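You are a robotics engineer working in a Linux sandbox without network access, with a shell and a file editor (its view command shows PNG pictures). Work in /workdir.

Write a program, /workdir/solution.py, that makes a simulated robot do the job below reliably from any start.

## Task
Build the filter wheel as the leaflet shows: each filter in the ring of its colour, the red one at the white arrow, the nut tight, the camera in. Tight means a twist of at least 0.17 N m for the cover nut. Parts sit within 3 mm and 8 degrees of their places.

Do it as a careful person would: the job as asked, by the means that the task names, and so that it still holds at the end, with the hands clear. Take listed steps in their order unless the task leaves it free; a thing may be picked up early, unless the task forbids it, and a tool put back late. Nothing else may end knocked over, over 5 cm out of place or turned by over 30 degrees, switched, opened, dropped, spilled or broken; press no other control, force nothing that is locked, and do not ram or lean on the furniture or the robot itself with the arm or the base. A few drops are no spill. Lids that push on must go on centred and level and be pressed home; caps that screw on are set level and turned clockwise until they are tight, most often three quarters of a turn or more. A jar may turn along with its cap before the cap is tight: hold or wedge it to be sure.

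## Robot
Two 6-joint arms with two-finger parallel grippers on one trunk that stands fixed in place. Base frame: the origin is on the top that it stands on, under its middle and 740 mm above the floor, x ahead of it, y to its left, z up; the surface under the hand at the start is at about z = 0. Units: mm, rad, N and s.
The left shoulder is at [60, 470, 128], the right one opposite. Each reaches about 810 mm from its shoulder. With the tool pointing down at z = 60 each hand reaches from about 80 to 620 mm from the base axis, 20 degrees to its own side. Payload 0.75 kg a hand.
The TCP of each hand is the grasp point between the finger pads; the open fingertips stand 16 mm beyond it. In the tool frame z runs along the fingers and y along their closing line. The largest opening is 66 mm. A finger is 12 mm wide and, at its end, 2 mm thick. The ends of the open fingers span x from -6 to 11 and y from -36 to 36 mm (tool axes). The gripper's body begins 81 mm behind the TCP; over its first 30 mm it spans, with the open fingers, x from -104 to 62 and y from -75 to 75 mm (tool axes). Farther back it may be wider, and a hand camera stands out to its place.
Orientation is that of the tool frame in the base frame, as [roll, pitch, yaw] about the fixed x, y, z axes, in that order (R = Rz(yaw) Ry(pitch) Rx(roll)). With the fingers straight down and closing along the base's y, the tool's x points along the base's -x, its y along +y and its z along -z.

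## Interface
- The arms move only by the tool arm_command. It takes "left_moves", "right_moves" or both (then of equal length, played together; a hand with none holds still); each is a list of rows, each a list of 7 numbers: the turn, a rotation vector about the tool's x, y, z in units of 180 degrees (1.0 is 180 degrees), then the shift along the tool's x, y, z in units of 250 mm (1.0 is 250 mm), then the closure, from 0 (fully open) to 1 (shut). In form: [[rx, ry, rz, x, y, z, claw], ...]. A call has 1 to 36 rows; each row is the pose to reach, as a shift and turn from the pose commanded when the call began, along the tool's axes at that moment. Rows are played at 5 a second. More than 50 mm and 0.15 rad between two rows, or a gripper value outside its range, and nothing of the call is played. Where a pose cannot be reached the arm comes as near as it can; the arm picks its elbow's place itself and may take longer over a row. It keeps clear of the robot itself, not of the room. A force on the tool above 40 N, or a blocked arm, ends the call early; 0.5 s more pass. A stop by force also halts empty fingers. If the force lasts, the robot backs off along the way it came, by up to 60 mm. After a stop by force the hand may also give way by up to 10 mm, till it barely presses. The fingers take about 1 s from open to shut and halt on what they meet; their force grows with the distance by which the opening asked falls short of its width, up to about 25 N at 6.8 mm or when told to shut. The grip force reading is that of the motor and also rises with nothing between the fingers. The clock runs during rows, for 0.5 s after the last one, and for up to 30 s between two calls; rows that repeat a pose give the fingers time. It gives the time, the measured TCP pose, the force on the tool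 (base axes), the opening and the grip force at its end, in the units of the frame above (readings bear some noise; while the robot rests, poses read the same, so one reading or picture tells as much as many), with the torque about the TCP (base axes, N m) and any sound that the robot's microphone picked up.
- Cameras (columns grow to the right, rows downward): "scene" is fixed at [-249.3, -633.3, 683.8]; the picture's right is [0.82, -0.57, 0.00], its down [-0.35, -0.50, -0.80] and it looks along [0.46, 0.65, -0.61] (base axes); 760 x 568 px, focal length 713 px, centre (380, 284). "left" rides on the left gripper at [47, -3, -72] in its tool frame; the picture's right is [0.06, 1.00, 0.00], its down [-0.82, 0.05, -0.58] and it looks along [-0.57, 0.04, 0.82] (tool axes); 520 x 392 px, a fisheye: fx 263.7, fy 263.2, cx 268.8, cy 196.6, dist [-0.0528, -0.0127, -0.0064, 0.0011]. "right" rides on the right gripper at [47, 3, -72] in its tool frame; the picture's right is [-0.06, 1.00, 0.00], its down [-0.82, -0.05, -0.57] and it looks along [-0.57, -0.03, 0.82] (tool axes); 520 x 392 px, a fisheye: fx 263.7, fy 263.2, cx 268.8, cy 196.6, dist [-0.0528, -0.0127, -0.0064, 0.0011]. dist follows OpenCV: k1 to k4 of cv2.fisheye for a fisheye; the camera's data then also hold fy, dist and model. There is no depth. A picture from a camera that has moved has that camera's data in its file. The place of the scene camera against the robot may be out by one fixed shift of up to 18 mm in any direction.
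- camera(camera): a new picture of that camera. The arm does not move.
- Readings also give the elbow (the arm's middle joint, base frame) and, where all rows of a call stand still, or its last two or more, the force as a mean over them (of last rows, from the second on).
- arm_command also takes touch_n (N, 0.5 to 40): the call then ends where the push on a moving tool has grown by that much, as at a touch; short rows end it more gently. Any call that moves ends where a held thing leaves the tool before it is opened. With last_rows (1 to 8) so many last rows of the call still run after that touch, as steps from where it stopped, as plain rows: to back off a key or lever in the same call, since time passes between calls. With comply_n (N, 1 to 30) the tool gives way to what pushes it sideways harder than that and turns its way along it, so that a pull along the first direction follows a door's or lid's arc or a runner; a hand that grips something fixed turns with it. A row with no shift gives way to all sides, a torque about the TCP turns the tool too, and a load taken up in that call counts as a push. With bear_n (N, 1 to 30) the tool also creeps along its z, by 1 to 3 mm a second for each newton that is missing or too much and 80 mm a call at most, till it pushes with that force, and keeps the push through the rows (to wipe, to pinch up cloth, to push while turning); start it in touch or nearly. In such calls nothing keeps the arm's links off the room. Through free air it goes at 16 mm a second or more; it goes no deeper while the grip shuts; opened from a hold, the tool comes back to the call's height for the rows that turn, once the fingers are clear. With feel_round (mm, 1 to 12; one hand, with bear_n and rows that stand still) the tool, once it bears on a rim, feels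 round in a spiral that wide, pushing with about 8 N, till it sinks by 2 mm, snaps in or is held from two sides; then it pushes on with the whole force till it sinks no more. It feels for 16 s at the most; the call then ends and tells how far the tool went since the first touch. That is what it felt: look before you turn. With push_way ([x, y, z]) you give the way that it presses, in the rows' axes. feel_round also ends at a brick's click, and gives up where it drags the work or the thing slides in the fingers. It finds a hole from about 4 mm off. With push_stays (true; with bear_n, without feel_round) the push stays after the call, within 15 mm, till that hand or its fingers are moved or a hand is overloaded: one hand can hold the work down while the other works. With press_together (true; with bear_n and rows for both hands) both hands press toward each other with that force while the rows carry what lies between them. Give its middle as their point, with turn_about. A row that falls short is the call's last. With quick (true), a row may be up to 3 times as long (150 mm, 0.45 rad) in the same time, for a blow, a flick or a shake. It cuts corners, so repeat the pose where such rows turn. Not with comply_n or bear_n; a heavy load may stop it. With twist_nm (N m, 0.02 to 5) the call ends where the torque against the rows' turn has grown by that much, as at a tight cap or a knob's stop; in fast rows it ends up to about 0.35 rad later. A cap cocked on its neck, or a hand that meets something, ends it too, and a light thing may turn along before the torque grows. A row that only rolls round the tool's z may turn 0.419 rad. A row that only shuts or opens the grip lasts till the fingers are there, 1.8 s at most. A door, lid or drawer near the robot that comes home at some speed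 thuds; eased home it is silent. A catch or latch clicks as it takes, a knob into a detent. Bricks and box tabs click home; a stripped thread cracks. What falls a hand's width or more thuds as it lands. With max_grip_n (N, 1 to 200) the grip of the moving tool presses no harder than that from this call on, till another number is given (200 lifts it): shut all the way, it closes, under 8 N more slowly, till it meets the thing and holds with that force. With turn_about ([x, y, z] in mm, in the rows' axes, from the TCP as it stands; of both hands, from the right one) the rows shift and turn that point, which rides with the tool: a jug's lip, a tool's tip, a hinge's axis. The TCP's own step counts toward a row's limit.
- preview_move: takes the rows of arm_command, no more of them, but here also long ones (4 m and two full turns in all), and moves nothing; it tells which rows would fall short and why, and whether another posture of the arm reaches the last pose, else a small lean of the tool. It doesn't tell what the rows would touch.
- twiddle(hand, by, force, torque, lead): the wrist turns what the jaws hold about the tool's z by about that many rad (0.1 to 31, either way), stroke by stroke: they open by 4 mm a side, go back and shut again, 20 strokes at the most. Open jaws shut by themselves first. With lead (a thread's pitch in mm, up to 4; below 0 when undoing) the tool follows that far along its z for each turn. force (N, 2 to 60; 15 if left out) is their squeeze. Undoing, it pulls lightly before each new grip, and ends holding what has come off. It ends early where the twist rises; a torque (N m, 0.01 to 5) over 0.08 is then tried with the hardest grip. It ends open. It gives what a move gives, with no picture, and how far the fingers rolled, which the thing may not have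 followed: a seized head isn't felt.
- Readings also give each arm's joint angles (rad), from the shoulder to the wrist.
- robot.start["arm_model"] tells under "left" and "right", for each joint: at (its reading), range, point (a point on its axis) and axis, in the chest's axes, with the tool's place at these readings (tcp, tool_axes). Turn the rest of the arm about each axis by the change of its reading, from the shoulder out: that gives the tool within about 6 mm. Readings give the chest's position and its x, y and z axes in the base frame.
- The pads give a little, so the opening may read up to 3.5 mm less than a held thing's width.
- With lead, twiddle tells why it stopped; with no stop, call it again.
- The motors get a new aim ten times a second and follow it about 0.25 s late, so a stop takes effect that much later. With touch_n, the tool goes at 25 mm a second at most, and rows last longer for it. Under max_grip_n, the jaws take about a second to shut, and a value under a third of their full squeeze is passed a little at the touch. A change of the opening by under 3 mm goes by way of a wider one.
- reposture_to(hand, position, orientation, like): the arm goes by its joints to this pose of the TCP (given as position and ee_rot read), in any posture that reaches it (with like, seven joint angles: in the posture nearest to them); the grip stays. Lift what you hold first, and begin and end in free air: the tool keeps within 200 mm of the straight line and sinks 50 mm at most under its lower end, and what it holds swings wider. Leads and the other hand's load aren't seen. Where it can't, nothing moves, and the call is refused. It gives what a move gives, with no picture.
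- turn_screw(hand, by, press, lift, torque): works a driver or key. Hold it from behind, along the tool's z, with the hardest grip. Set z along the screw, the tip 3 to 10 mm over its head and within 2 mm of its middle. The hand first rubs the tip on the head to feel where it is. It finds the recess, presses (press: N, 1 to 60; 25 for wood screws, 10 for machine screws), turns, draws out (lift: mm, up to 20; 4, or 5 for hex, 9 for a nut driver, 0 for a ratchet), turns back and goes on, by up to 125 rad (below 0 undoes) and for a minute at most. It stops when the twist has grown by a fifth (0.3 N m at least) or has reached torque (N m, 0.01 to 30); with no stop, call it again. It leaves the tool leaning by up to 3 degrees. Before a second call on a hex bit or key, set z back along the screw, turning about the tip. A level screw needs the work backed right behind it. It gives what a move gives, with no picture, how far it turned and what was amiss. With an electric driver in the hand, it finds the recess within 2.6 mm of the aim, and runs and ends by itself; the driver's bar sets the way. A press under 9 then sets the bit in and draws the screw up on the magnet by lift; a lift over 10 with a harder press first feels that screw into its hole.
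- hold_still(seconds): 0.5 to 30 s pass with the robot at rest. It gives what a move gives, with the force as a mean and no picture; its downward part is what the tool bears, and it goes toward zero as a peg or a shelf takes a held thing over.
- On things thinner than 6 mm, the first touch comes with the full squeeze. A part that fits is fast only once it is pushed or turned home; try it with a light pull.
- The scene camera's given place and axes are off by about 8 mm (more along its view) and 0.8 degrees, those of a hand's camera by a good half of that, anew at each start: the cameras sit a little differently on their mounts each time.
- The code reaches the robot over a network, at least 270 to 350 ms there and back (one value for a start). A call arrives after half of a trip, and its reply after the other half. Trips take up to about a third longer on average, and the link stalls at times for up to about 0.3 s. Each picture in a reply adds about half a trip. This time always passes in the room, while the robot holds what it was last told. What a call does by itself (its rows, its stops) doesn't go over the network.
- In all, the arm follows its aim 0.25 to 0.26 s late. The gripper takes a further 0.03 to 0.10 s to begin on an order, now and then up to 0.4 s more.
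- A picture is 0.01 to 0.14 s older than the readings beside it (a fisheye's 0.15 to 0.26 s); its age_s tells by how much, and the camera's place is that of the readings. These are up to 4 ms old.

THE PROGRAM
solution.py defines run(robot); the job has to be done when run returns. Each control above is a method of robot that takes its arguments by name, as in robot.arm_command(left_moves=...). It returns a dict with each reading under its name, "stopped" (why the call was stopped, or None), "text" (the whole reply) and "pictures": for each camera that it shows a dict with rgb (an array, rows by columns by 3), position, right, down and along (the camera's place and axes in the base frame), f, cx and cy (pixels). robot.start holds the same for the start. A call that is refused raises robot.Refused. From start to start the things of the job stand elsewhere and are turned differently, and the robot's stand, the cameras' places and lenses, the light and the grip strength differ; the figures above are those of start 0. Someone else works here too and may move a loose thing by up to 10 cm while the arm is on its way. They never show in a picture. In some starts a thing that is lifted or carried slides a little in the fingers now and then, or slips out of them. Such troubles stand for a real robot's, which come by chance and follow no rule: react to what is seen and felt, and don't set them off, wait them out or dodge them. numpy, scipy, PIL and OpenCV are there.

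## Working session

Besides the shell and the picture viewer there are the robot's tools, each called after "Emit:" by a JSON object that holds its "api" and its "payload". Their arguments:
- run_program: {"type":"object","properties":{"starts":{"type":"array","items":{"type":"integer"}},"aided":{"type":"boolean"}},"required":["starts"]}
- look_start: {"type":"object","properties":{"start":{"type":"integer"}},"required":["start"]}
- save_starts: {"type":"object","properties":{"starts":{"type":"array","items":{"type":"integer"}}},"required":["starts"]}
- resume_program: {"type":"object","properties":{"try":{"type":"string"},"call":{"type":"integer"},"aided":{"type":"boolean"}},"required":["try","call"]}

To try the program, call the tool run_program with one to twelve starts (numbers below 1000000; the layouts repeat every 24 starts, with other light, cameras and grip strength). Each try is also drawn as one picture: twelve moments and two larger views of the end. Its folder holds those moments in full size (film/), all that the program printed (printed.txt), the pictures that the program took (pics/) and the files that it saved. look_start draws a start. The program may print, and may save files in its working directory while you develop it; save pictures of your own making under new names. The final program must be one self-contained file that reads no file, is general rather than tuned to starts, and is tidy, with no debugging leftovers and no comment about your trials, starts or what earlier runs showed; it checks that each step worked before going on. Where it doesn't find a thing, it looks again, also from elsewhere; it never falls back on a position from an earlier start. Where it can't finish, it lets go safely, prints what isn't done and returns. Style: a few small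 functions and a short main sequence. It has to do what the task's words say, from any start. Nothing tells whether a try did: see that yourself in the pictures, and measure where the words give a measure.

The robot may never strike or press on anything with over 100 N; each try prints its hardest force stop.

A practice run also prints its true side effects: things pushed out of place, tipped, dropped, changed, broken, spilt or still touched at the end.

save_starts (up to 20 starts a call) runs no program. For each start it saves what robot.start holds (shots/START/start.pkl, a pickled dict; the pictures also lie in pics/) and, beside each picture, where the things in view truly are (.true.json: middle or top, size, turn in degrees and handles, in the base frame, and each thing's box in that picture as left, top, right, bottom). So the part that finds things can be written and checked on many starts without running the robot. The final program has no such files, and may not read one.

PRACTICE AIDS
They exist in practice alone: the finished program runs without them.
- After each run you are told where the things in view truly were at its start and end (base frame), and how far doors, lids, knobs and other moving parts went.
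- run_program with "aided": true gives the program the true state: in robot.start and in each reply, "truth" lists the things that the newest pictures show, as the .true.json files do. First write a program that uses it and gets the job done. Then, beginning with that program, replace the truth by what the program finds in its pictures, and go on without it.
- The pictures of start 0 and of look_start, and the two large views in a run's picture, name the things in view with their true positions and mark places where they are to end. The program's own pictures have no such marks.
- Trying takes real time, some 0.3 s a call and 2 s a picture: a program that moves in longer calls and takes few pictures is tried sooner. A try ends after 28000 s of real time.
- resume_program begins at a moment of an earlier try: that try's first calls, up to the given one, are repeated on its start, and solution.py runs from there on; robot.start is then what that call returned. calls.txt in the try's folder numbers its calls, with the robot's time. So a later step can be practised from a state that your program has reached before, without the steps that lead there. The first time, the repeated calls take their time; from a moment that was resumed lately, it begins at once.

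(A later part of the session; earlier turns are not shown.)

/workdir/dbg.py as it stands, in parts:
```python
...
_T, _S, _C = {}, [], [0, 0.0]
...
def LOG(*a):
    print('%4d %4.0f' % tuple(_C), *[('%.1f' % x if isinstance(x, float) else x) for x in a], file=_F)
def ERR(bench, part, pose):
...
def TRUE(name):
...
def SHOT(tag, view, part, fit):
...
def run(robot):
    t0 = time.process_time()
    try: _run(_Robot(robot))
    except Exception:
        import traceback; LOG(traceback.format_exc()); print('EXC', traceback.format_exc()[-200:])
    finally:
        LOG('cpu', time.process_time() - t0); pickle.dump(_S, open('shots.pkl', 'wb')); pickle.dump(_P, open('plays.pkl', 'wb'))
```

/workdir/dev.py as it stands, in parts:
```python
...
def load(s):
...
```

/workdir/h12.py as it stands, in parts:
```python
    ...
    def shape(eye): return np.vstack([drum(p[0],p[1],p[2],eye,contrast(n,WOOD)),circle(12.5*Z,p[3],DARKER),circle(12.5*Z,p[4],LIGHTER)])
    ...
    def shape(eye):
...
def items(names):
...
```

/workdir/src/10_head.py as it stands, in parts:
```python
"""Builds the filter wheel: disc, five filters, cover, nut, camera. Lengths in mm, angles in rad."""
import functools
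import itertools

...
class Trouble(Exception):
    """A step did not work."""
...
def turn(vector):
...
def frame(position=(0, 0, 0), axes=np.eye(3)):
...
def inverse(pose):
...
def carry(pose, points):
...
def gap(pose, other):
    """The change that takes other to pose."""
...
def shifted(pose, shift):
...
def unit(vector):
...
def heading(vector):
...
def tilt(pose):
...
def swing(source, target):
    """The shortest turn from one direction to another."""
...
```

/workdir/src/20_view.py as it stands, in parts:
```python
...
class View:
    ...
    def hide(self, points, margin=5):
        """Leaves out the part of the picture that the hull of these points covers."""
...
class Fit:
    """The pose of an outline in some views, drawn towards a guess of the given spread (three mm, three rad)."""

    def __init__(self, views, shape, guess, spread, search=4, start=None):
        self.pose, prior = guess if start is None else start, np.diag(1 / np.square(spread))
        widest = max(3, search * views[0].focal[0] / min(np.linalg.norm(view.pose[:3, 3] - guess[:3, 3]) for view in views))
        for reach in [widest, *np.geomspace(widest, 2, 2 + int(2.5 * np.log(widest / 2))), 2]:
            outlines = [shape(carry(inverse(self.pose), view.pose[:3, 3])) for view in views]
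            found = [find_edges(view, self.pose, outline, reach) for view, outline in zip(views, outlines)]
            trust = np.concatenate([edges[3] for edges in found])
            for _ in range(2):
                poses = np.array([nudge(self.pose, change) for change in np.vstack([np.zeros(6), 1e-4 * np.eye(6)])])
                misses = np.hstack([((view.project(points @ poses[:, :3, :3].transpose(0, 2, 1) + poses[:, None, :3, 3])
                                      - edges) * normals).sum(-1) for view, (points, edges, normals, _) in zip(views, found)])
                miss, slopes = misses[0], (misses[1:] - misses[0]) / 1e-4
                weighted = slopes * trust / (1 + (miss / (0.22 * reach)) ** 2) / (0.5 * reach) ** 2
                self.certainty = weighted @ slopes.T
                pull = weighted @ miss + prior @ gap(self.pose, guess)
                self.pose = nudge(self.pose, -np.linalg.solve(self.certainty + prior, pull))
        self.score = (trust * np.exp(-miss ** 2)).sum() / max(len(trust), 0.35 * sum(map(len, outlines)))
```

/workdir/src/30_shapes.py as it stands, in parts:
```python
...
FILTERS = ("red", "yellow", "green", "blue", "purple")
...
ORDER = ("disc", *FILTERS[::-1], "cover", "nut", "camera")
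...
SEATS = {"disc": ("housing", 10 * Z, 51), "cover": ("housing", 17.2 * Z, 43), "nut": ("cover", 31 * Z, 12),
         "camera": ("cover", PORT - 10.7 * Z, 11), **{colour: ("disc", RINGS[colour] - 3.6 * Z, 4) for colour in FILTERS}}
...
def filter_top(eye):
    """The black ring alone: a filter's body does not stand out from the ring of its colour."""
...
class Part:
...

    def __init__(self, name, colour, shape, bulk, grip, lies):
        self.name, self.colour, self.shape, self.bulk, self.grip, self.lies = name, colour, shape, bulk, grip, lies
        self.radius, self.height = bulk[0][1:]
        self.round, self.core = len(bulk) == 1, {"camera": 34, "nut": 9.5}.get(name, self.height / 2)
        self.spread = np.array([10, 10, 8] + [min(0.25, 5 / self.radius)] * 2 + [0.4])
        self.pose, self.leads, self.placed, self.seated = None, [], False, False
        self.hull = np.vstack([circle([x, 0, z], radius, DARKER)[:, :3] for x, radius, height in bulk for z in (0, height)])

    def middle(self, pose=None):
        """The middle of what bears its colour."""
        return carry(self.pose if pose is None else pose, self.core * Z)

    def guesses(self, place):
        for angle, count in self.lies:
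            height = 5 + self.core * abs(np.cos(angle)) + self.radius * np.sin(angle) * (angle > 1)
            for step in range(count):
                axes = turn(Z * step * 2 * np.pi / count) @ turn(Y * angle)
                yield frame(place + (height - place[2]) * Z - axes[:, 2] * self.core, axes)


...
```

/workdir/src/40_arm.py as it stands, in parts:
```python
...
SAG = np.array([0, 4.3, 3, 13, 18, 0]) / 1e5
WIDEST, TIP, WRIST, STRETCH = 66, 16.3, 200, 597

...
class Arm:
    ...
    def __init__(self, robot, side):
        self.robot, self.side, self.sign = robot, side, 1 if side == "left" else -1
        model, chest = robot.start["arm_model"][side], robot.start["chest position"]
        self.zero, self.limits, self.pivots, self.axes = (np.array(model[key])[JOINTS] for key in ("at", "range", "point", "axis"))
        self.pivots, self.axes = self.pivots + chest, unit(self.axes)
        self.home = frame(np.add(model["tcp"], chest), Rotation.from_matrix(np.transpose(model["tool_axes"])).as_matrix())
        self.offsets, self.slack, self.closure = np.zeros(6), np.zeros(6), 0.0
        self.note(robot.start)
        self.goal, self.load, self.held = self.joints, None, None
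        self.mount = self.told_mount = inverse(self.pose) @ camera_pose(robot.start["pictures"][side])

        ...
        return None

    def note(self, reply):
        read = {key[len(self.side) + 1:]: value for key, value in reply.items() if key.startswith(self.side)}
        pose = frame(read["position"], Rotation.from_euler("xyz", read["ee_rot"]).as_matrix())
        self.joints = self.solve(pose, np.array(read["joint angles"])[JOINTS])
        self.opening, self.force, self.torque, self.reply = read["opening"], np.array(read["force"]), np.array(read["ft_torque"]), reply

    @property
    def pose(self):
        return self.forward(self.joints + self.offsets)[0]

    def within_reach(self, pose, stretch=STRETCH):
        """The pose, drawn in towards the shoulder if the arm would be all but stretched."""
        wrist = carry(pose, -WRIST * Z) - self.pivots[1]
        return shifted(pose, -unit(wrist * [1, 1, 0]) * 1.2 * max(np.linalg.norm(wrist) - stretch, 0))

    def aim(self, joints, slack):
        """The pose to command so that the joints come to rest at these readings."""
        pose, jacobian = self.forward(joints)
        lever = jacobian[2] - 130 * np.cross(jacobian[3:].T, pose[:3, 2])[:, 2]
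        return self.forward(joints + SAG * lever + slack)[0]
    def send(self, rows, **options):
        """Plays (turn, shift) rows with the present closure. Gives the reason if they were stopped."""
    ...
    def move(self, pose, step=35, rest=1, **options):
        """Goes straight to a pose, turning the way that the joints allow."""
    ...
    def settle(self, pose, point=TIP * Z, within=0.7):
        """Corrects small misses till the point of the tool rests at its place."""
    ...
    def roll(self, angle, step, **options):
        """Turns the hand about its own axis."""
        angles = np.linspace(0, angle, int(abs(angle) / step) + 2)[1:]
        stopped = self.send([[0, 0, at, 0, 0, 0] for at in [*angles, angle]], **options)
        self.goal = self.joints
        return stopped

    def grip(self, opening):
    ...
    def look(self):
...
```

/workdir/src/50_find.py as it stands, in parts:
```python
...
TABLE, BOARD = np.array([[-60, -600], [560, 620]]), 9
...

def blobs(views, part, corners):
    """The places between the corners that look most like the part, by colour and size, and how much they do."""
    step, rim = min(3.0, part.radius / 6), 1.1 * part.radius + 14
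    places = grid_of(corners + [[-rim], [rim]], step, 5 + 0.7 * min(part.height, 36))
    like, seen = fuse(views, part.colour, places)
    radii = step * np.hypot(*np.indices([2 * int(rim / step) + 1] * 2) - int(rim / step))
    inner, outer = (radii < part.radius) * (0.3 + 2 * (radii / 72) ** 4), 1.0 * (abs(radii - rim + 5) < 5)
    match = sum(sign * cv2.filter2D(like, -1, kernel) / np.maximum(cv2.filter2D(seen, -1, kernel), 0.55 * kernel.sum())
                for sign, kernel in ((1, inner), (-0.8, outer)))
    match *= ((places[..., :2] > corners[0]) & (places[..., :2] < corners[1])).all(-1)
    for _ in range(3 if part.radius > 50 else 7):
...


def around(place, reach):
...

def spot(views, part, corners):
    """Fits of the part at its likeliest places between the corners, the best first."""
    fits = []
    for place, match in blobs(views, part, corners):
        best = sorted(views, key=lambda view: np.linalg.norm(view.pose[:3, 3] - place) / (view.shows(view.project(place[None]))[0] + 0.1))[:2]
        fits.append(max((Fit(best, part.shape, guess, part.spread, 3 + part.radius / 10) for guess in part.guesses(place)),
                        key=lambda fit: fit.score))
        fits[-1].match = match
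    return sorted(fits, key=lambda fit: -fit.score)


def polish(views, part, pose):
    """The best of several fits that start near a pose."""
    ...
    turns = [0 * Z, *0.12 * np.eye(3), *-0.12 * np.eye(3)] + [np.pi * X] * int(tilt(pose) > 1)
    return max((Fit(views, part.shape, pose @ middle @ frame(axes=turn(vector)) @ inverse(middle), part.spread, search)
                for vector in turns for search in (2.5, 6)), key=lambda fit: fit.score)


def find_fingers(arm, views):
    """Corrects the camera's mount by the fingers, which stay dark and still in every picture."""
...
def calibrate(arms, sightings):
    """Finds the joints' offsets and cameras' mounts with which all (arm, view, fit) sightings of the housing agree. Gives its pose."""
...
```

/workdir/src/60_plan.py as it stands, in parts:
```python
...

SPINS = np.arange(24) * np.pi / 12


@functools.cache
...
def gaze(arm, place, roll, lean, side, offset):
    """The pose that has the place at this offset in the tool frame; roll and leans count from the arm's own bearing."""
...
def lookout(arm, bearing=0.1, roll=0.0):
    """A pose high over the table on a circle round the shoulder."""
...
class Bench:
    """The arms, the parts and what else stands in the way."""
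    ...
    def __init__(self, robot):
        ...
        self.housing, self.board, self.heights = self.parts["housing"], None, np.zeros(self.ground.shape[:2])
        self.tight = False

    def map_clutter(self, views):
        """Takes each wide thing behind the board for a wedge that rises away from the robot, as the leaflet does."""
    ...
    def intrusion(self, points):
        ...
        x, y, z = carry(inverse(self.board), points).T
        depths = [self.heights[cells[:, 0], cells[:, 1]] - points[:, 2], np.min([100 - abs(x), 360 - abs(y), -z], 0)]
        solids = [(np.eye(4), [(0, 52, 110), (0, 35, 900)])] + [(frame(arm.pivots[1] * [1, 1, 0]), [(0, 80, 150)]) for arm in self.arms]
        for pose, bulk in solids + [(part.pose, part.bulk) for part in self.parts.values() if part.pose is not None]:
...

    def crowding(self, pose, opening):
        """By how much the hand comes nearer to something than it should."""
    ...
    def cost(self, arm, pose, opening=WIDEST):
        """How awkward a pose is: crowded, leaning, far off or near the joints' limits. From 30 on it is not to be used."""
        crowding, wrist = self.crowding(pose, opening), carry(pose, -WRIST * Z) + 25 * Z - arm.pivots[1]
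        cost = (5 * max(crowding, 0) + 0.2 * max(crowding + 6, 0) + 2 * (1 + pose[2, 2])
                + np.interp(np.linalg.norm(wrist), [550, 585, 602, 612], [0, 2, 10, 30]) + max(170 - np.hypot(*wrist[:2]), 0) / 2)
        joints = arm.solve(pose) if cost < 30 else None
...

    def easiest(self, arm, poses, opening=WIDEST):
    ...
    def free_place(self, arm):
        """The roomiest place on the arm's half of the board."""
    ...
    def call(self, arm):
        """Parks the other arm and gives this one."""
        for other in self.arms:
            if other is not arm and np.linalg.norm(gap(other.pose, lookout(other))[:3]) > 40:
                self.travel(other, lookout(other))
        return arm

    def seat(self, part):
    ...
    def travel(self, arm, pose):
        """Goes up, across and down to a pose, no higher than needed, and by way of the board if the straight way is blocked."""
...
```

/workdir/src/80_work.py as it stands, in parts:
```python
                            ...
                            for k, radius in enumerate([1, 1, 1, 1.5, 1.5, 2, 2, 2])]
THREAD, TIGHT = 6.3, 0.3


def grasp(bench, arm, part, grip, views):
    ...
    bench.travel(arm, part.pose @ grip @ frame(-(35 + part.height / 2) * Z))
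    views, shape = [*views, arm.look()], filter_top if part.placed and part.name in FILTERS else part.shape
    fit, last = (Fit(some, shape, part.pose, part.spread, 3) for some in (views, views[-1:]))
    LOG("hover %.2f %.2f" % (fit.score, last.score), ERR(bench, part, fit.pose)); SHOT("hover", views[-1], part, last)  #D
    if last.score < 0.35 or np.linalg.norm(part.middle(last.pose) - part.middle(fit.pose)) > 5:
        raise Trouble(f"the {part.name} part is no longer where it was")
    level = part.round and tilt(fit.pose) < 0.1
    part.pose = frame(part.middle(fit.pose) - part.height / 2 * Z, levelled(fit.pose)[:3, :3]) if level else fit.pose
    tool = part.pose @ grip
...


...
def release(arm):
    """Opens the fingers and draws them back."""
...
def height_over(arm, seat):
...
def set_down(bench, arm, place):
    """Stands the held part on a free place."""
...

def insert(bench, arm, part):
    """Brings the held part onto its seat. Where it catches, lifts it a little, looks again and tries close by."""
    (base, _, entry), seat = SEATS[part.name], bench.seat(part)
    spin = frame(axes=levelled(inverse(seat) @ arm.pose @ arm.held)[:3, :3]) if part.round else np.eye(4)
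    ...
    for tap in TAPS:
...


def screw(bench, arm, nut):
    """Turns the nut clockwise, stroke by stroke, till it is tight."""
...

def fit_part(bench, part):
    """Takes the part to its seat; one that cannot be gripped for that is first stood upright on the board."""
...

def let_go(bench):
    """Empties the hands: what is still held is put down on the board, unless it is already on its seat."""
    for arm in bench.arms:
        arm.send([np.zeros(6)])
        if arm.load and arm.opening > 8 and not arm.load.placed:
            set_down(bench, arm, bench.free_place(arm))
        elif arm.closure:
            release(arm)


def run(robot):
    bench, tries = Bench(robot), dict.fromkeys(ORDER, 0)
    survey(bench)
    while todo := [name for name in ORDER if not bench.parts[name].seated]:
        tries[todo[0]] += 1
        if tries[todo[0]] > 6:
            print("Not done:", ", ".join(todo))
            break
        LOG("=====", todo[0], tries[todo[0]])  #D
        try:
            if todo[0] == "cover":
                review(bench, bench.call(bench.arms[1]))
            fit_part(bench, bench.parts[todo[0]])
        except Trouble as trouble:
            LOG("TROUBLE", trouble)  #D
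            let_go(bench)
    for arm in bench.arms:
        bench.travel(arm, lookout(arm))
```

```bash
cd /workdir && grep -h "refit housing" runs/016_start*/log.txt | awk '{print $5}' | sort -n | tr '\n' ' ' | cut -c1-900; echo; grep -h "refit disc" runs/016_start*/log.txt | awk '{print $5}' | sort -n | tr '\n' ' '| cut -c1-900; echo;  grep -h "refit cover" runs/016_start*/log.txt | awk '{print $5}' | sort -n | tr '\n' ' '; echo; sed -n 1,80p runs/016_start10/log.txt | cut -c1-210
```

```text
0.04 0.04 0.04 0.05 0.05 0.06 0.06 0.16 0.17 0.18 0.19 0.19 0.19 0.19 0.19 0.19 0.20 0.20 0.20 0.23 0.28 0.28 0.29 0.34 0.36 0.37 0.37 0.37 0.76 0.82 0.83 0.84 0.86 0.86 0.86 0.86 0.87 0.87 0.88 0.88 0.88 0.88 0.89 0.89 0.89 0.89 0.90 0.91 0.91 0.91 0.92 0.92 0.92 0.92 0.92 0.93 0.95 

0.08 0.28 0.32 0.33 0.35 0.39 0.39 0.51 0.52 0.52 0.55 0.56 0.57 0.57 0.58 0.58 0.58 0.58 0.58 0.59 0.61 0.62 0.62 0.62 0.63 0.63 0.64 0.65 0.67 0.67 0.67 0.67 0.67 0.68 0.68 0.68 0.70 0.70 0.71 0.71 0.72 0.73 0.73 0.75 0.75 0.75 0.76 0.76 0.78 0.78 0.79 0.81 0.81 0.81 0.82 0.82 0.85 

0.36 0.48 0.49 0.50 0.52 0.52 0.54 0.55 0.62 0.62 0.65 0.66 0.68 0.69 0.70 0.71 0.71 0.72 0.73 0.74 0.74 0.75 0.76 0.76 0.76 0.77 0.79 0.81 0.81 0.81 0.82 0.84 0.90 0.94 
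  73  155 lead disc err [3.4 0.5 2. ] tilt 1.2/0 err [ -15.3 -174.8    6.4] tilt 9.6/0 err [ -33.5 -350.5   29.4] tilt 5.7/0
  73  155 lead cover err [-11.5  -0.3   0.1] tilt 0.4/0 err [ -6.6 178.9  -0.1] tilt 1.4/0 err [ 27.9 335.3  -7.8] tilt 4.5/0
  73  155 lead nut err [-3.8 -0.6  0.7] tilt 3.7/0 err [182.9 -90.4  11.3] tilt 79.8/0 err [-92.  538.2   1. ] tilt 8.3/0
  73  155 lead camera err [-4.1 -1.8 -0.3] tilt 1.6/0 err [163.1 246.1   3.7] tilt 14.3/0
  73  155 lead red err [6.1 0.2 0.8] tilt 3.0/0 err [ 160.2 -948.8    5. ] tilt 33.1/0 err [  160.6 -1012.2     4.6] tilt 26.9/0
  73  155 lead yellow err [ 275.3 -624.7    3.7] tilt 46.1/0 err [ 273.5 -687.7    6.1] tilt 38.9/0 err [ 411.8 -665.6    9.9] tilt 11.1/0
  73  155 lead green err [ 5.8 -0.4  2.9] tilt 7.5/0 err [  15.  -108.2   -1.3] tilt 25.5/0 err [  5.9 -72.9  -2.1] tilt 25.0/0
  73  155 lead blue err [ 5.9 -0.4  5.2] tilt 6.8/0 err [ -30.  -275.7    1. ] tilt 22.1/0 err [ 43.8 -71.2  -5.2] tilt 31.3/0
  73  155 lead purple err [ 5.8 -0.2 11.1] tilt 1.0/0 err [-179.9 -164.4    9.6] tilt 35.2/0
  73  155 ===== disc 1
  77  191 find disc [289.2 174.7  12.5] 0.83 err [ 3.4 -0.6  1.4] tilt 0.4/0 | 0.86 err [ 3.2 -0.7  1.7] tilt 0.3/0 | 0.07 err [103.9 -36.7  -2.9] tilt 1.9/0 | 0.04 err [ -33.8 -129.7   -4.8] tilt 2.4/0 |
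  77  191 cost 2.0 lean 0.0
  79  198 hover 0.81 0.83 err [ 3.4 -0.7  1.8] tilt 0.4/0
  84  206 at grip [-0.2  0.2  0.1 -0.1 -0.1  0.1]
  86  208 in hand disc 0.81 [ 0.1 -0.6 -0.1 -0.3  0.2 -0. ] open 19.3
  88  210 in hand disc 0.77 [-0.1 -0.   0.  -0.1 -0.1  0. ] open 19.3
  91  215 in hand disc 0.80 [ 0.  -0.   0.1  0.1  0.1  0.1] open 19.3
  95  221 over seat [ 0.5  0.1 54.4  0.2 -0.3 -0.1] ([267.0, 9.0, 82.0], -90.0, 0, [71.0, 93.0]) ([264.0, 10.0, 39.0], -90.0, 0, [9.0, 68.0])
 102  230     down 33.4 [ 1.   0.8 36.4  0.1 -0.3 -0.1] [0.5 0.1 7.8]
 103  238    > arm_command the left tool went since the first touch: [-2.2, 2.3, -36.9] stopped in row 3 (left hand): it sank and bears again, or is held from two sides; the commanded pose is now the measured o
 103  238 felt [-0.9  1.7 -0.6 -2.5 -0.8 -0.2] [ 1.5 -2.3  3.1]
 110  250   refit disc 0.70 [ 0.8 -0.8 -1.1  1.9  0.2 -0.1]
 110  250   refit housing 0.82 [ 0.1  1.1 -1.1 -0.5 -0.6  0.2]
 110  250   review disc True [-0.1 -0.3 -0.6] tilt 0.2 yaw -0.6 ([265.0, 11.0, 28.0], -90.0, 0, [17.0, 38.0])
 110  250   housing ([264.0, 11.0, 39.0], -90.0, 0, [9.0, 68.0])
 110  250 ===== purple 1
 114  258 find purple [437.  352.2  14.9] 0.83 err [ 8.  -3.5  6.2] tilt 0.2/0 | 0.86 err [ 7.5 -3.8  7.3] tilt 1.7/0 |
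 114  258 cost 7.2 lean 0.0
 116  263 hover 0.81 0.84 err [ 8.  -3.6  6.8] tilt 0.6/0
 121  272 at grip [-0.3 -0.1  1.1  0.  -0.4 -0.2]
 123  274 in hand purple 0.79 [-0.3 -0.5 -0.8 -0.6 -0.1  0. ] open 30.5
 125  276 in hand purple 0.73 [-0.4 -0.1  0.1  0.1 -1.   0. ] open 30.5
 129  283 in hand purple 0.63 [ 0.1 -0.   0.1  0.1  0.3  0. ] open 30.2
 129  283   refit disc 0.71 [ 0.4  0.6  1.5  0.8 -0.1  0.1]
 133  289 over seat [-0.  -0.2  6.4 -0.2 -0.3 -0.2] ([252.0, 50.0, 32.0], -105.0, 0, [26.0, 39.0]) ([265.0, 11.0, 28.0], -90.0, 0, [17.0, 38.0])
 134  290     down 3.4 [ 0.6  0.3  3.  -0.5 -0.6  0.2] [-0.1 -0.4  0.9]
 135  292     down 0.4 [-0.   0.3  1.3 -0.4 -0.4  0.2] [-0.1  1.6  1.4]
 136  293     down -2.6 [-0.1  0.7 -0.4 -0.3 -0.3 -0.3] [-0.9  2.9  6. ]
 137  294     down -5.6 [-0.   0.7 -0.5 -0.3 -0.3 -0.3] [-1.2  4.  10.6]
 144  306   refit purple 0.80 [-0.1 -1.8 -1.3  1.6  0.8  0. ]
 144  306   refit disc 0.62 [-0.1 -1.2 -1.5 -0.8 -0.   0.2]
 144  306   refit housing 0.76 [ 0.6 -0.7  0.2  0.1  0.8  0.2]
 144  306   review purple True [0.1 0.1 0.2] tilt 2.2 yaw -0.0 ([252.0, 50.0, 25.0], -105.0, 0, [19.0, 32.0])
 144  306   review disc True [-0.5 -0.1 -0.8] tilt 1.0 yaw -0.6 ([265.0, 11.0, 28.0], -90.0, 0, [17.0, 38.0])
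 144  306   housing ([264.0, 11.0, 39.0], -90.0, 0, [9.0, 68.0])
 144  306 ===== blue 1
 148  314 find blue [258.7 283.6  18.2] 0.85 err [7.1 1.5 5.3] tilt 1.3/0 | 0.87 err [6.9 1.4 5.4] tilt 1.2/0 |
 148  314 cost 5.6 lean 0.0
 150  319 hover 0.80 0.88 err [7.  1.4 6. ] tilt 1.1/0
 153  324 at grip [ 0.1 -0.2  0.5 -0.2 -0.1  0.1]
 155  326 in hand blue 0.82 [-0.3 -0.5 -0.9 -0.6  0.1  0. ] open 30.2
 157  329 in hand blue 0.68 [-0.4 -0.1 -0.2 -0.1 -1.7 -0. ] open 30.2
 161  336 in hand blue 0.47 [ 0.4  0.1  0.1  0.1  2.  -0. ] open 30.2
 161  336   refit purple 0.00 [0. 0. 0. 0. 0. 0.]
 161  336   refit disc 0.35 [-0.1  0.1  1.3  0.5 -0.1  0.2]
 168  346 over seat [ 0.1 -0.6  7.  -0.3  0.1 -0.1] ([298.0, 33.0, 32.0], 168.0, 1, [26.0, 39.0]) ([265.0, 11.0, 28.0], -90.0, 0, [17.0, 38.0])
 169  347     down 4.0 [ 0.2 -0.1  4.5 -0.5 -0.1 -0.1] [ 0.7 -0.8  0.9]
 170  348     down 1.0 [ 0.5 -0.5  4.  -0.7 -0.2  0.1] [-1.5  2.2  3.1]
 171  350     down -2.0 [ 0.6 -0.3  3.9 -0.5 -0.2  0.1] [-1.6  3.6  6.7]
 173  351 in hand blue 0.53 [-0.4 -0.1  0.1 -0.  -0.9  0. ] open 30.2
 173  351   refit purple 0.00 [0. 0. 0. 0. 0. 0.]
 173  351   refit disc 0.32 [-0.4 -0.   0.1  0.5  0.2 -0.4]
 180  361 over seat [ 1.  -0.7 10.9 -0.2 -0.7 -0.1] ([299.0, 33.0, 36.0], 168.0, 1, [30.0, 43.0]) ([265.0, 11.0, 28.0], -90.0, 0, [17.0, 38.0])
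 181  362     down 7.9 [-0.7  1.6  6.5  0.  -0.5 -0.1] [0.2 0.  1.3]
 182  363     down 4.9 [-0.8  1.5  4.4  0.2 -0.4 -0. ] [0.2 1.2 1. ]
 183  365     down 1.9 [-0.   0.5  3.6 -0.1 -0.6 -0. ] [-0.5  1.8  2.4]
 184  366     down -1.1 [ 0.4  0.6  3.1 -0.1 -0.7 -0. ] [0.  2.9 7. ]
 186  368 in hand blue 0.51 [-0.1  0.  -0.1  0.  -0.8  0. ] open 30.2
 186  368   refit purple 0.00 [0. 0. 0. 0. 0. 0.]
 186  368   refit disc 0.33 [ 0.1 -0.3  0.   0.5  0.  -0.5]
 193  377 over seat [ 1.   0.5  9.   0.1 -0.4 -0.1] ([300.0, 34.0, 34.0], 168.0, 1, [27.0, 41.0]) ([265.0, 11.0, 28.0], -90.0, 0, [17.0, 38.0])
 194  378     down 6.0 [ 0.2  0.5  6.6  0.  -0.3 -0.1] [ 1.2 -0.3  1.3]
 195  380     down 3.0 [-0.   0.7  4.2 -0.1 -0.2  0. ] [ 0.  -1.2  0.3]
 196  381     down 0.0 [-0.4  0.4  1.3 -0.1 -0.2  0. ] [ 0.2 -0.5  1.6]
 197  382     down -3.0 [-0.3  0.4  0.5 -0.2 -0.3 -0. ] [0.1 1.2 6.7]
 204  395   refit blue 0.86 [-0.  -1.7 -1.9 -0.6  0.2 -0. ]
 204  395   refit purple 0.92 [ 0.3 -0.4  0.4 -1.5 -0.4 -0. ]
 204  395   refit disc 0.68 [-0.1 -0.2 -0.8 -0.3  0.5 -0.7]
 204  395   refit housing 0.86 [-0.6  0.4  0.3  0.3 -0.5 -0.4]
 204  395   review blue True [ 0.4 -0.7 -0.2] tilt 0.7 yaw -0.0 ([299.0, 34.0, 25.0], 168.0, 0, [19.0, 32.0])
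```

```bash
cd /workdir && python3 - <<'E'
def sub(fn,*pairs):
    s=open(fn).read()
    for a,b in pairs:
        assert a in s,(fn,a)
        s=s.replace(a,b)
    open(fn,'w').write(s)
sub('src/30_shapes.py',
('''    def __init__(self, name, colour, shape, bulk, grip, lies):
        self.name, self.colour, self.shape, self.bulk, self.grip, self.lies = name, colour, shape, bulk, grip, lies
''','''    def __init__(self, name, colour, outline, bulk, grip, lies):
        self.name, self.colour, self.outline, self.bulk, self.grip, self.lies = name, colour, outline, bulk, grip, lies
'''),
('''    def middle(self, pose=None):''','''    def shape(self, eye):
        return filter_top(eye) if self.placed and self.name in FILTERS else self.outline(eye)

    def middle(self, pose=None):'''),
('''    def guesses(self, place):
        for angle, count in self.lies:
            height = 5 + self.core''','''    def guesses(self, place, floor):
        for angle, count in self.lies:
            height = floor + self.core'''))
sub('src/40_arm.py',
("WIDEST, TIP, WRIST, STRETCH = 66, 16.3, 200, 597","WIDEST, TIP, WRIST, LINK, STRETCH = 66, 16.3, 200, 303, 597"),
('''        self.goal, self.load, self.held = self.joints, None, None
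''','''        self.goal, self.load, self.held, self.wall = self.joints, None, None, np.inf
'''),
('''    def within_reach(self, pose, stretch=STRETCH):
        """The pose, drawn in towards the shoulder if the arm would be all but stretched."""
        wrist = carry(pose, -WRIST * Z) - self.pivots[1]
        return shifted(pose, -unit(wrist * [1, 1, 0]) * 1.2 * max(np.linalg.norm(wrist) - stretch, 0))
''','''    def elbow_room(self, pose):
        """How far the elbow stays from the wall on the left; it swings back as the hand nears the shoulder."""
        wrist = carry(pose, -WRIST * Z) - self.pivots[1]
        rise = np.arctan2(wrist[2], np.hypot(*wrist[:2])) + np.arccos(min(1, np.linalg.norm(wrist) / LINK / 2))
        return self.wall - 40 - self.pivots[1, 1] - LINK * np.cos(rise) * np.sin(heading(wrist))

    def within_reach(self, pose, stretch=STRETCH):
        """The pose, moved in or out if the arm would be all but stretched or its elbow at the wall."""
        wrist = carry(pose, -WRIST * Z) - self.pivots[1]
        outward = unit(wrist * [1, 1, 0])
        for _ in range(20):
            pose = shifted(pose, 4 * outward * (self.elbow_room(pose) < 14 and wrist[1] < 0))
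        return shifted(pose, -outward * 1.2 * max(np.linalg.norm(wrist) - stretch, 0))
'''),
('''        """Turns the hand about its own axis."""
        angles = np.linspace(0, angle, int(abs(angle) / step) + 2)[1:]
        stopped = self.send([[0, 0, at, 0, 0, 0] for at in [*angles, angle]], **options)
''','''        """Turns the hand about its own axis."""
        stopped = self.send([[0, 0, at, 0, 0, 0] for at in np.linspace(0, angle, int(abs(angle) / step) + 2)[1:]], **options)
'''),
('''        self.opening, self.force, self.torque, self.reply = read["opening"], np.array(read["force"]), np.array(read["ft_torque"]), reply
''','''        self.opening, self.force, self.twist, self.reply = read["opening"], read["force"], -pose[:3, 2] @ read["ft_torque"], reply
'''))
sub('src/50_find.py',
('''def blobs(views, part, corners):''','''def blobs(views, part, corners, floor):'''),
("step, 5 + 0.7 * min(part.height, 36))","step, floor + 0.7 * min(part.height, 36))"),
('''def spot(views, part, corners):''','''def spot(views, part, corners, floor=5):'''),
('''    for place, match in blobs(views, part, corners):''','''    for place, match in blobs(views, part, corners, floor):'''),
('''        fits.append(max((Fit(best, part.shape, guess, part.spread, 3 + part.radius / 10) for guess in part.guesses(place)),
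                        key=lambda fit: fit.score))
        fits[-1].match = match
    return sorted(fits, key=lambda fit: -fit.score)
''','''        fits.append(max(Fit(best, part.shape, guess, part.spread, 3 + part.radius / 10) for guess in part.guesses(place, floor)))
        fits[-1].score *= min(1, 0.3 + 1.5 * match)
    return sorted(fits, reverse=True)
'''),
('''    return max((Fit(views, part.shape, pose @ middle @ frame(axes=turn(vector)) @ inverse(middle), part.spread, search)
                for vector in turns for search in (2.5, 6)), key=lambda fit: fit.score)
''','''    return max(Fit(views, part.shape, pose @ middle @ frame(axes=turn(vector)) @ inverse(middle), part.spread, search)
               for vector in turns for search in (2.5, 6))
'''))
sub('src/20_view.py',
('''    def __init__(self, views, shape, guess, spread, search=4, start=None):
        self.pose, prior = guess if start is None else start, np.diag''','''    def __init__(self, views, shape, guess, spread, search=4):
        self.pose, prior = guess, np.diag'''),
('''0.35 * sum(map(len, outlines)))
''','''0.35 * sum(map(len, outlines)))

    def __lt__(self, other):
        return self.score < other.score


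'''))
sub('src/60_plan.py',
('''        self.tight = False
''','''        self.whim, self.dice = 0, np.random.default_rng(0)
'''),
('''        depths = [self.heights[cells[:, 0], cells[:, 1]] - points[:, 2], np.min([100 - abs(x), 360 - abs(y), -z], 0)]
''','''        depths = [self.heights[cells[:, 0], cells[:, 1]] - points[:, 2], np.min([100 - abs(x), 360 - abs(y), -z], 0), y - WALL]
'''),
('''SPINS = np.arange(24) * np.pi / 12
''','''SPINS = np.arange(24) * np.pi / 12
WALL = 620  # to the left of the board's middle
'''),
('''near the joints' limits. From 30 on it is not to be used."""''','''near the joints' limits. From 30 on it is not to be used.
        After a failure some chance is added, so that the next try goes another way."""'''),
('''        cost = (5 * max(crowding, 0) + 0.2 * max(crowding + 6, 0) + 2 * (1 + pose[2, 2])
''','''        cost = (5 * max(crowding, 0) + 0.2 * max(crowding + 6, 0) + 2 * (1 + pose[2, 2]) + self.whim * self.dice.random()
                + np.interp(arm.elbow_room(shifted(pose, 30 * Z)), [12, 22, 45], [30, 5, 0])
'''))
E
cat > src/70_look.py <<'E'
# ---------------------------------------------------------------- looking

SWEEP = [(0.2, -1.57), (-0.25, -1.57), (-0.7, -1.57), (-1.15, -1.57), (-1.6, -1.57), (-1.4, 1.57), (-0.95, 1.57), (-0.5, 1.57), (-0.05, 1.57)]
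GAZES = [(0, 0.3, 0, 190), (1, 0.5, -0.2, 130), (2, 0.2, 0.2, 120), (0, 0.1, 0, 115), (-2, 0.2, -0.2, 120), (-1, 0.5, 0.2, 130), (0, 0.3, 0, 120)]
MIDDLE = np.array([[120, -200], [400, 220]])
SURE, LIKELY = 0.5, 0.36


def look_from(arm, poses):
    views = []
    for pose in poses:
        arm.move(pose)
        views.append(arm.look())
    return views


def sweep(arm):
    return look_from(arm, [lookout(arm, *stop) for stop in SWEEP])


def leads_to(bench, part, views, corners, floor=5):
    """The poses in which the part may lie, the likeliest first. Places that a part of like size takes are left out."""
    others = [other for other in bench.parts.values() if other is not part and other.pose is not None and not other.placed]
    return [fit.pose for fit in spot(views, part, corners, floor) if fit.score > (SURE if part.radius > 50 else LIKELY) * 0.85
            and all(np.hypot(*(other.middle() - part.middle(fit.pose))[:2]) + abs(other.radius - part.radius) > 15
                    or fit.score > 0.6 for other in others)]


def survey(bench):
    """Looks over the table with both hands, calibrates both arms on the housing and notes where everything is."""
    housing, wide, close, sightings = bench.housing, [], [], []
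    bench.arms[1].move(lookout(bench.arms[1], roll=-1.57))
    for arm in bench.arms:
        views = sweep(arm)
        find_fingers(arm, views)
        wide += [(arm, view) for view in views]
        fits = [fit for view in views for fit in spot([arm.view(view.picture, view.joints)], housing, MIDDLE)]
        if not fits or max(fits).score < LIKELY:
            raise Trouble("the housing is nowhere to be seen")
        place = max(fits).pose[:3, 3] * [1, 1, 0] + BOARD * Z
        for view in look_from(arm, [gaze(arm, place, *angles, distance * Z) for *angles, distance in GAZES]):
            close.append((arm, view))
            sightings += [(arm, view, fit) for fit in spot([view], housing, around(place, 45))[:1] if fit.score > 0.62]
        arm.move(shifted(arm.pose, 60 * Z), rest=0)
        arm.move(lookout(arm), rest=0)
    housing.pose = calibrate(bench.arms, sightings)
    close = [(arm, arm.view(view.picture, view.joints)) for arm, view in close]
    sightings = [(arm, view, Fit([view], housing.shape, housing.pose, housing.spread)) for arm, view in close]
    LOG("sightings", *["%.2f" % sighting[2].score for sighting in sightings])  #D
    bench.board = housing.pose = calibrate(bench.arms, [sighting for sighting in sightings if sighting[2].score > 0.55])
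    bench.arms[0].wall = bench.board[1, 3] + WALL
    views = [arm.view(view.picture, view.joints) for arm, view in wide]
    for part in (bench.parts[name] for name in ORDER):
        part.leads = leads_to(bench, part, views, TABLE)
        part.pose = part.leads.pop(0) if part.leads else None
        LOG("lead", part.name, *[ERR(bench, part, pose) for pose in [part.pose] + part.leads if pose is not None])  #D
    bench.map_clutter(views)


def inspect(bench, arm, place, distance):
    """Two views of a place from different sides."""
    views = []
    for rolls, offset in (((-0.6, 0, 0.6), [-30, 0, distance + 28]), ((-2, -1.2, 1.2, 2), [3, 0, distance])):
        for back in (0, 40, 80, 130):
            pose = bench.easiest(arm, [gaze(arm, place, roll, lean, side, offset + back * Z) for roll in rolls
                                       for lean in (0, 0.3, -0.25, -0.5) for side in (0, 0.3, -0.3)])
            if bench.crowding(arm.within_reach(pose), WIDEST) < 0:
                break
        bench.travel(arm, pose)
        views.append(arm.look())
    return views


def find(bench, part):
    """Looks closely where the part is thought to be; failing that, around there and then over the whole table.
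    Gives the arm that found it and that arm's views of it."""
    leads, sweeps = [part.pose] * (part.pose is not None) + part.leads, list(bench.arms)
    floor, part.leads = part.pose[2, 3] if part.placed else 5, []
    for _ in range(7):
        while sweeps and not leads:
            arm = bench.call(sweeps.pop(-1 if part.name in ORDER[-3:] else 0))
            bench.travel(arm, lookout(arm))
            leads = leads_to(bench, part, sweep(arm), TABLE, floor)[:3]
        if not leads:
            break
        part.pose = leads.pop(0)
        place = part.middle()
        arm = bench.call(min(bench.arms, key=lambda arm: np.linalg.norm(arm.pivots[1] - place)))
        views = inspect(bench, arm, place, 75 + max(part.radius, part.height) / 2)
        poses = [pose for view in views[::-1] for pose in leads_to(bench, part, [view], around(place, 130), floor)[:2]]
        near = [pose for pose in poses if np.linalg.norm(part.middle(pose) - place) < 35]
        fit = max(polish(views, part, pose) for pose in near + [part.pose])
        LOG("find", part.name, place, "%.2f" % fit.score, ERR(bench, part, fit.pose), len(near), *["| " + ERR(bench, part, pose) for pose in poses])  #D
        for view in views: SHOT("find", view, part, fit)  #D
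        if fit.score > (0.39 if near and part.round else SURE if near or part.placed else 0.62):
            part.pose = fit.pose
            return arm, views
        leads = [pose for pose in poses if np.linalg.norm(part.middle(pose) - place) > 35][:1] + leads
    if not part.placed:
        part.pose = None
    raise Trouble(f"the {part.name} part is nowhere to be seen")


def check_grip(arm):
    """Looks how the held part sits in the fingers now. Gives the view, with that part left out."""
    part, view = arm.load, arm.look()
    base, view.pose = view.pose, arm.mount
    fit = max(Fit([view], part.outline, arm.held, np.array([2.5, 0.4, 2.5, 0.02, 0.12, 0.05]), search) for search in (2.5, 7))
    SHOT("hand", view, part, fit)  #D
    LOG("in hand", part.name, "%.2f" % fit.score, gap(fit.pose, arm.held) * [1, 1, 1, 57, 57, 57], "open", arm.opening)  #D
    if fit.score < 0.25 or abs(arm.opening - part.grip[0] + 1) > 3:
        raise Trouble(f"the {part.name} part is not properly in the fingers")
    arm.held = fit.pose
    view.hide(carry(arm.held, part.hull), 3)
    view.pose = base
    return view


def refit(bench, views, names):
    """Fits those of the named parts that are on the wheel, from the top down, each hiding what lies behind it. Gives their scores."""
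    scores = {}
    for part in (bench.parts[name] for name in names if name == "housing" or bench.parts[name].placed):
        fit = Fit(views, part.shape, part.pose, part.spread * [0.4, 0.4, 0.4, 0.5, 0.5, 0.3], 2.5)
        if fit.score < SURE:
            wide = max(Fit(views, part.shape, part.pose @ frame(axes=turn(Z * spin)), part.spread, 10)
                       for spin in ([0] if part.round else [0, 0.2, -0.2, 0.4, -0.4]))
            fit = wide if wide.score > max(fit.score + 0.1, LIKELY) else fit
        for view in views: SHOT("refit", view, part, fit)  #D
        LOG("  refit", part.name, "%.2f" % fit.score, gap(fit.pose, part.pose) * [1, 1, 1, 57, 57, 57])  #D
        scores[part.name] = fit.score
        if fit.score > 0.28:
            part.pose = fit.pose
        for view in views:
            view.hide(carry(part.pose, part.hull), 2)
    return scores


def review(bench, arm):
    """Looks at the wheel, follows it if it has moved, and notes which of the parts in sight sit as they should."""
    cover, nut = bench.parts["cover"], bench.parts["nut"]
    names = ("camera", "nut", "cover") if cover.placed else (*FILTERS, "disc", "housing")
    base = cover if cover.seated else bench.housing
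    scores = refit(bench, inspect(bench, arm, base.middle(), 115), names)
    if scores.get(base.name, 1) < SURE:
        before = base.pose
        views = find(bench, base)[1]
        for part in bench.parts.values():
            if part.placed and part is not base:
                part.pose = base.pose @ inverse(before) @ part.pose
        scores = refit(bench, views, names)
    for part in (bench.parts[name] for name in scores if name != "housing"):
        miss = inverse(bench.seat(part)) @ part.pose
        aside, spin = np.hypot(*miss[:2, 3]), abs(heading(miss[:3, 0])) * (not part.round)
        LOG("  review", part.name, miss[:3, 3], "tilt", np.degrees(tilt(miss)), "yaw", np.degrees(spin), TRUE(part.name))  #D
        if not (part.seated and part in (cover, nut)):
            slop = 3 if part is cover else 1
            part.placed = scores[part.name] > LIKELY and aside < 8
            part.seated = part.placed and part is not nut and aside < 2.5 * slop and spin < 0.04 * slop and miss[2, 3] < 2.5 and tilt(miss) < 0.1
            if not part.seated: LOG("  UNSEATED", part.name, part.placed)  #D
    if cover.seated:
        bench.housing.pose = cover.pose @ frame(-SEATS["cover"][1])
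    LOG("  housing", TRUE("housing"))  #D


E
python3 - <<'E'
s=open('/workdir/src/80_work.py').read()
def rep(a,b,new):
    global s
    i=s.index(a); j=s.index(b) if b else len(s)
    s=s[:i]+new+s[j:]
s=s.replace("THREAD, TIGHT = 6.3, 0.3\n","THREAD, PRESS = 6.3, 6\nTIGHT, DRAG = 0.17, 0.09  # N m; the wrist reads up to DRAG more than the nut gets\n")
s=s.replace('''    views, shape = [*views, arm.look()], filter_top if part.placed and part.name in FILTERS else part.shape
    fit, last = (Fit(some, shape, part.pose, part.spread, 3) for some in (views, views[-1:]))
''','''    views = [*views, arm.look()]
    fit, last = (Fit(some, part.shape, part.pose, part.spread, 3) for some in (views, views[-1:]))
''').replace("if last.score < 0.35 or","if last.score < 0.3 or").replace("part.middle(fit.pose) - part.height / 2 * Z","part.middle(fit.pose) - part.core * Z")
rep("def screw(","def fit_part(",'''def stroke(arm):
    """Turns the held nut clockwise as far as the wrist allows, and in a few short steps once it stiffens.
    Pressing on it keeps the wheel from turning along. Gives the greatest twist."""
    stiff, most = 0, 0
    while (room := 2.9 - arm.wound) > 0.08 and stiff < 5 and most < TIGHT + DRAG + 0.06 and arm.opening > 21.5:
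        options = {} if stiff else {"twist_nm": 0.12}
        stopped = arm.roll(min(room, 0.09 if stiff else 1.5), 0.05 if stiff else 0.13, bear_n=PRESS, **options)
        stiff, most = stiff + 1 if stopped or arm.twist > 0.16 else 0, max(most, arm.twist * (not stopped))
        LOG("  turned %.2f twist %.2f" % (arm.wound, arm.twist), arm.force, arm.opening, arm.reply[arm.side + "_grip_force"], stopped and stopped[:60])  #D
    arm.send([[0, 0, 0, 0, 0, -np.clip(arm.force[2] / 1.4, 0, 7)]])
    return most


def regrip(bench, arm, nut):
    """Opens the fingers, turns the wrist back and grips the nut again on its axis."""
    nut.pose, arm.load = arm.pose @ arm.held, None
    arm.grip(nut.grip[0] + 12)
    while arm.wound > -2.65:
        arm.roll(-min(arm.wound + 2.8, 2.9), 0.35)
    view = arm.look()
    fit = Fit([view], nut.shape, nut.pose, np.array([3, 3, 2, 0.01, 0.01, 1]), 4)
    if fit.score < LIKELY:
        raise Trouble("the nut is not under the hand")
    tool = frame(carry(fit.pose, (nut.grip[1] + TIP) * Z), swing(arm.pose[:3, 2], -bench.seat(nut)[:3, 2]) @ arm.pose[:3, :3])
    LOG("regrip %.2f" % fit.score, gap(arm.pose, tool) * [1, 1, 1, 57, 57, 57], height_over_seat(bench, nut, fit.pose), TRUE("nut"), TRUE("cover")); SHOT("regrip", view, nut, fit)  #D
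    arm.settle(tool, within=0.6)
    close(arm, nut, inverse(arm.pose) @ fit.pose)


def screw(bench, arm, nut):
    """Screws the nut down till it is tight. Where the fingers slip early, a few more strokes draw it on."""
    twists = []
    for _ in range(14):
        twist = stroke(arm)
        LOG("stroke %.2f" % twist, height_over(arm, bench.seat(nut)))  #D
        twists += [twist] * int(twist > TIGHT and height_over(arm, bench.seat(nut)) < 3.5)
        if twists and max(twists) > TIGHT + DRAG + 0.06 - 0.03 * (len(twists) - 1):
            nut.seated = True
            return
        regrip(bench, arm, nut)
    raise Trouble("the nut does not get tight")


'''.replace("height_over_seat(bench, nut, fit.pose)","gap(fit.pose, bench.seat(nut))[2]"))
s=s.replace('''    insert(bench, arm, part)
    if part.name == "nut":
''','''    if not (part.name == "nut" and part.placed):
        insert(bench, arm, part)
    if part.name == "nut":
''')
rep("def let_go(",None,'''def let_go(bench):
    """Empties the hands and parks them; what is still held is put down on the board, unless it is on its seat."""
    for arm in bench.arms:
        with contextlib.suppress(Trouble, bench.refused):
            arm.send([np.zeros(6)])
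            if arm.load and arm.opening > 8 and not arm.load.placed:
                set_down(bench, arm, bench.free_place(arm))
        with contextlib.suppress(Trouble, bench.refused):
            if arm.closure:
                release(arm)
            bench.park(arm)


def build(bench):
    """Fits the parts in their order, each till it is seen to sit. Gives the names of those that are left."""
    tries, looked = dict.fromkeys(ORDER, 0), True
    while (todo := [name for name in ORDER if not bench.parts[name].seated]) and tries[todo[0]] < 6:
        part, bench.whim = bench.parts[todo[0]], 2 * tries[todo[0]]
        LOG("=====", todo[0], tries[todo[0]] + 1); SAVE(bench)  #D
        try:
            tries[part.name] += 1
            if not looked or part.name == "cover":
                review(bench, bench.call(bench.arms[part.name in ORDER[-3:]]))
            if all(bench.parts[name].seated for name in ORDER[:ORDER.index(part.name)]) and not part.seated:
                fit_part(bench, part)
            looked = True
        except (Trouble, bench.refused) as trouble:
            print(f"Trying again: {trouble}")
            LOG("TROUBLE", trouble)  #D
            looked = not (part.placed or any(arm.load for arm in bench.arms))
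            let_go(bench)
    return todo


def run(robot):
    bench = Bench(robot)
    try:
        survey(bench)
    except (Trouble, bench.refused) as trouble:
        print(f"Nothing is done: {trouble}")
        return
    todo = build(bench)
    let_go(bench)
    print("Not done: " + ", ".join(todo) if todo else "The filter wheel is built.")
''')
open('/workdir/src/80_work.py','w').write(s)
def sub(fn,*pairs):
    s=open(fn).read()
    for a,b in pairs:
        assert a in s,(fn,a)
        s=s.replace(a,b)
    open(fn,'w').write(s)
sub('/workdir/src/10_head.py',("import functools\n","import contextlib\nimport functools\n"))
sub('/workdir/src/60_plan.py',('''            if other is not arm and np.linalg.norm(gap(other.pose, lookout(other))[:3]) > 40:
                self.travel(other, lookout(other))
        return arm
''','''            if other is not arm:
                self.park(other)
        return arm

    def park(self, arm):
        if np.linalg.norm(gap(arm.pose, lookout(arm))[:3]) > 40:
            self.travel(arm, lookout(arm))
'''),("self.whim, self.dice = 0, np.random.default_rng(0)","self.whim, self.dice, self.refused = 0, np.random.default_rng(0), robot.Refused"))
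sub('/workdir/src/40_arm.py',('''    def elbow_room(''','''    @property
    def wound(self):
        """How far the last joint is turned clockwise, as seen along the tool."""
        return self.joints[5] * np.sign(self.axes[5] @ self.home[:3, 2])

    def elbow_room('''))
sub('/workdir/dbg.py',("_P = []\n","""def SAVE(bench):
    keep = [(a.robot, a.reply) for a in bench.arms], bench.refused, [p.outline for p in bench.parts.values()]
    d = dict(arms=[{k: v for k, v in vars(a).items() if k not in ('robot', 'reply', 'load')} for a in bench.arms], board=bench.board, heights=bench.heights.astype(np.float32),
             parts={n: {k: getattr(p, k) for k in ('pose', 'leads', 'placed', 'seated')} for n, p in bench.parts.items()})
    _K[_C[0]] = pickle.dumps(d); pickle.dump(_K, open('ckpt.pkl', 'wb'))
_P, _K = [], {}
"""),("; pickle.dump(_P, open('plays.pkl', 'wb'))","; pickle.dump({k: v for k, v in robot.start.items()}, open('start.pkl', 'wb'))"),
("    print('%4d %4.0f' % tuple(_C), *[('%.1f' % x if isinstance(x, float) else x) for x in a], file=_F)","    print('%4d %4.0f' % tuple(_C), *[('%.1f' % x if isinstance(x, float) else x) for x in a], file=_F)"))
E
python3 - <<'E'
import pickle,numpy as np
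for s in (0,2):
  st=pickle.load(open(f'/workdir/shots/{s}/start.pkl','rb'))
  for side in ('left','right'):
    m=st['arm_model'][side]; print(side,np.array(m['axis'][6])@np.transpose(m['tool_axes'])[:,2])
E
./build.sh dbg.py
```

```text
left -1.00005001
right 0.99994854
left -1.00000215
right 0.9999863200000001
1216 solution.py
```

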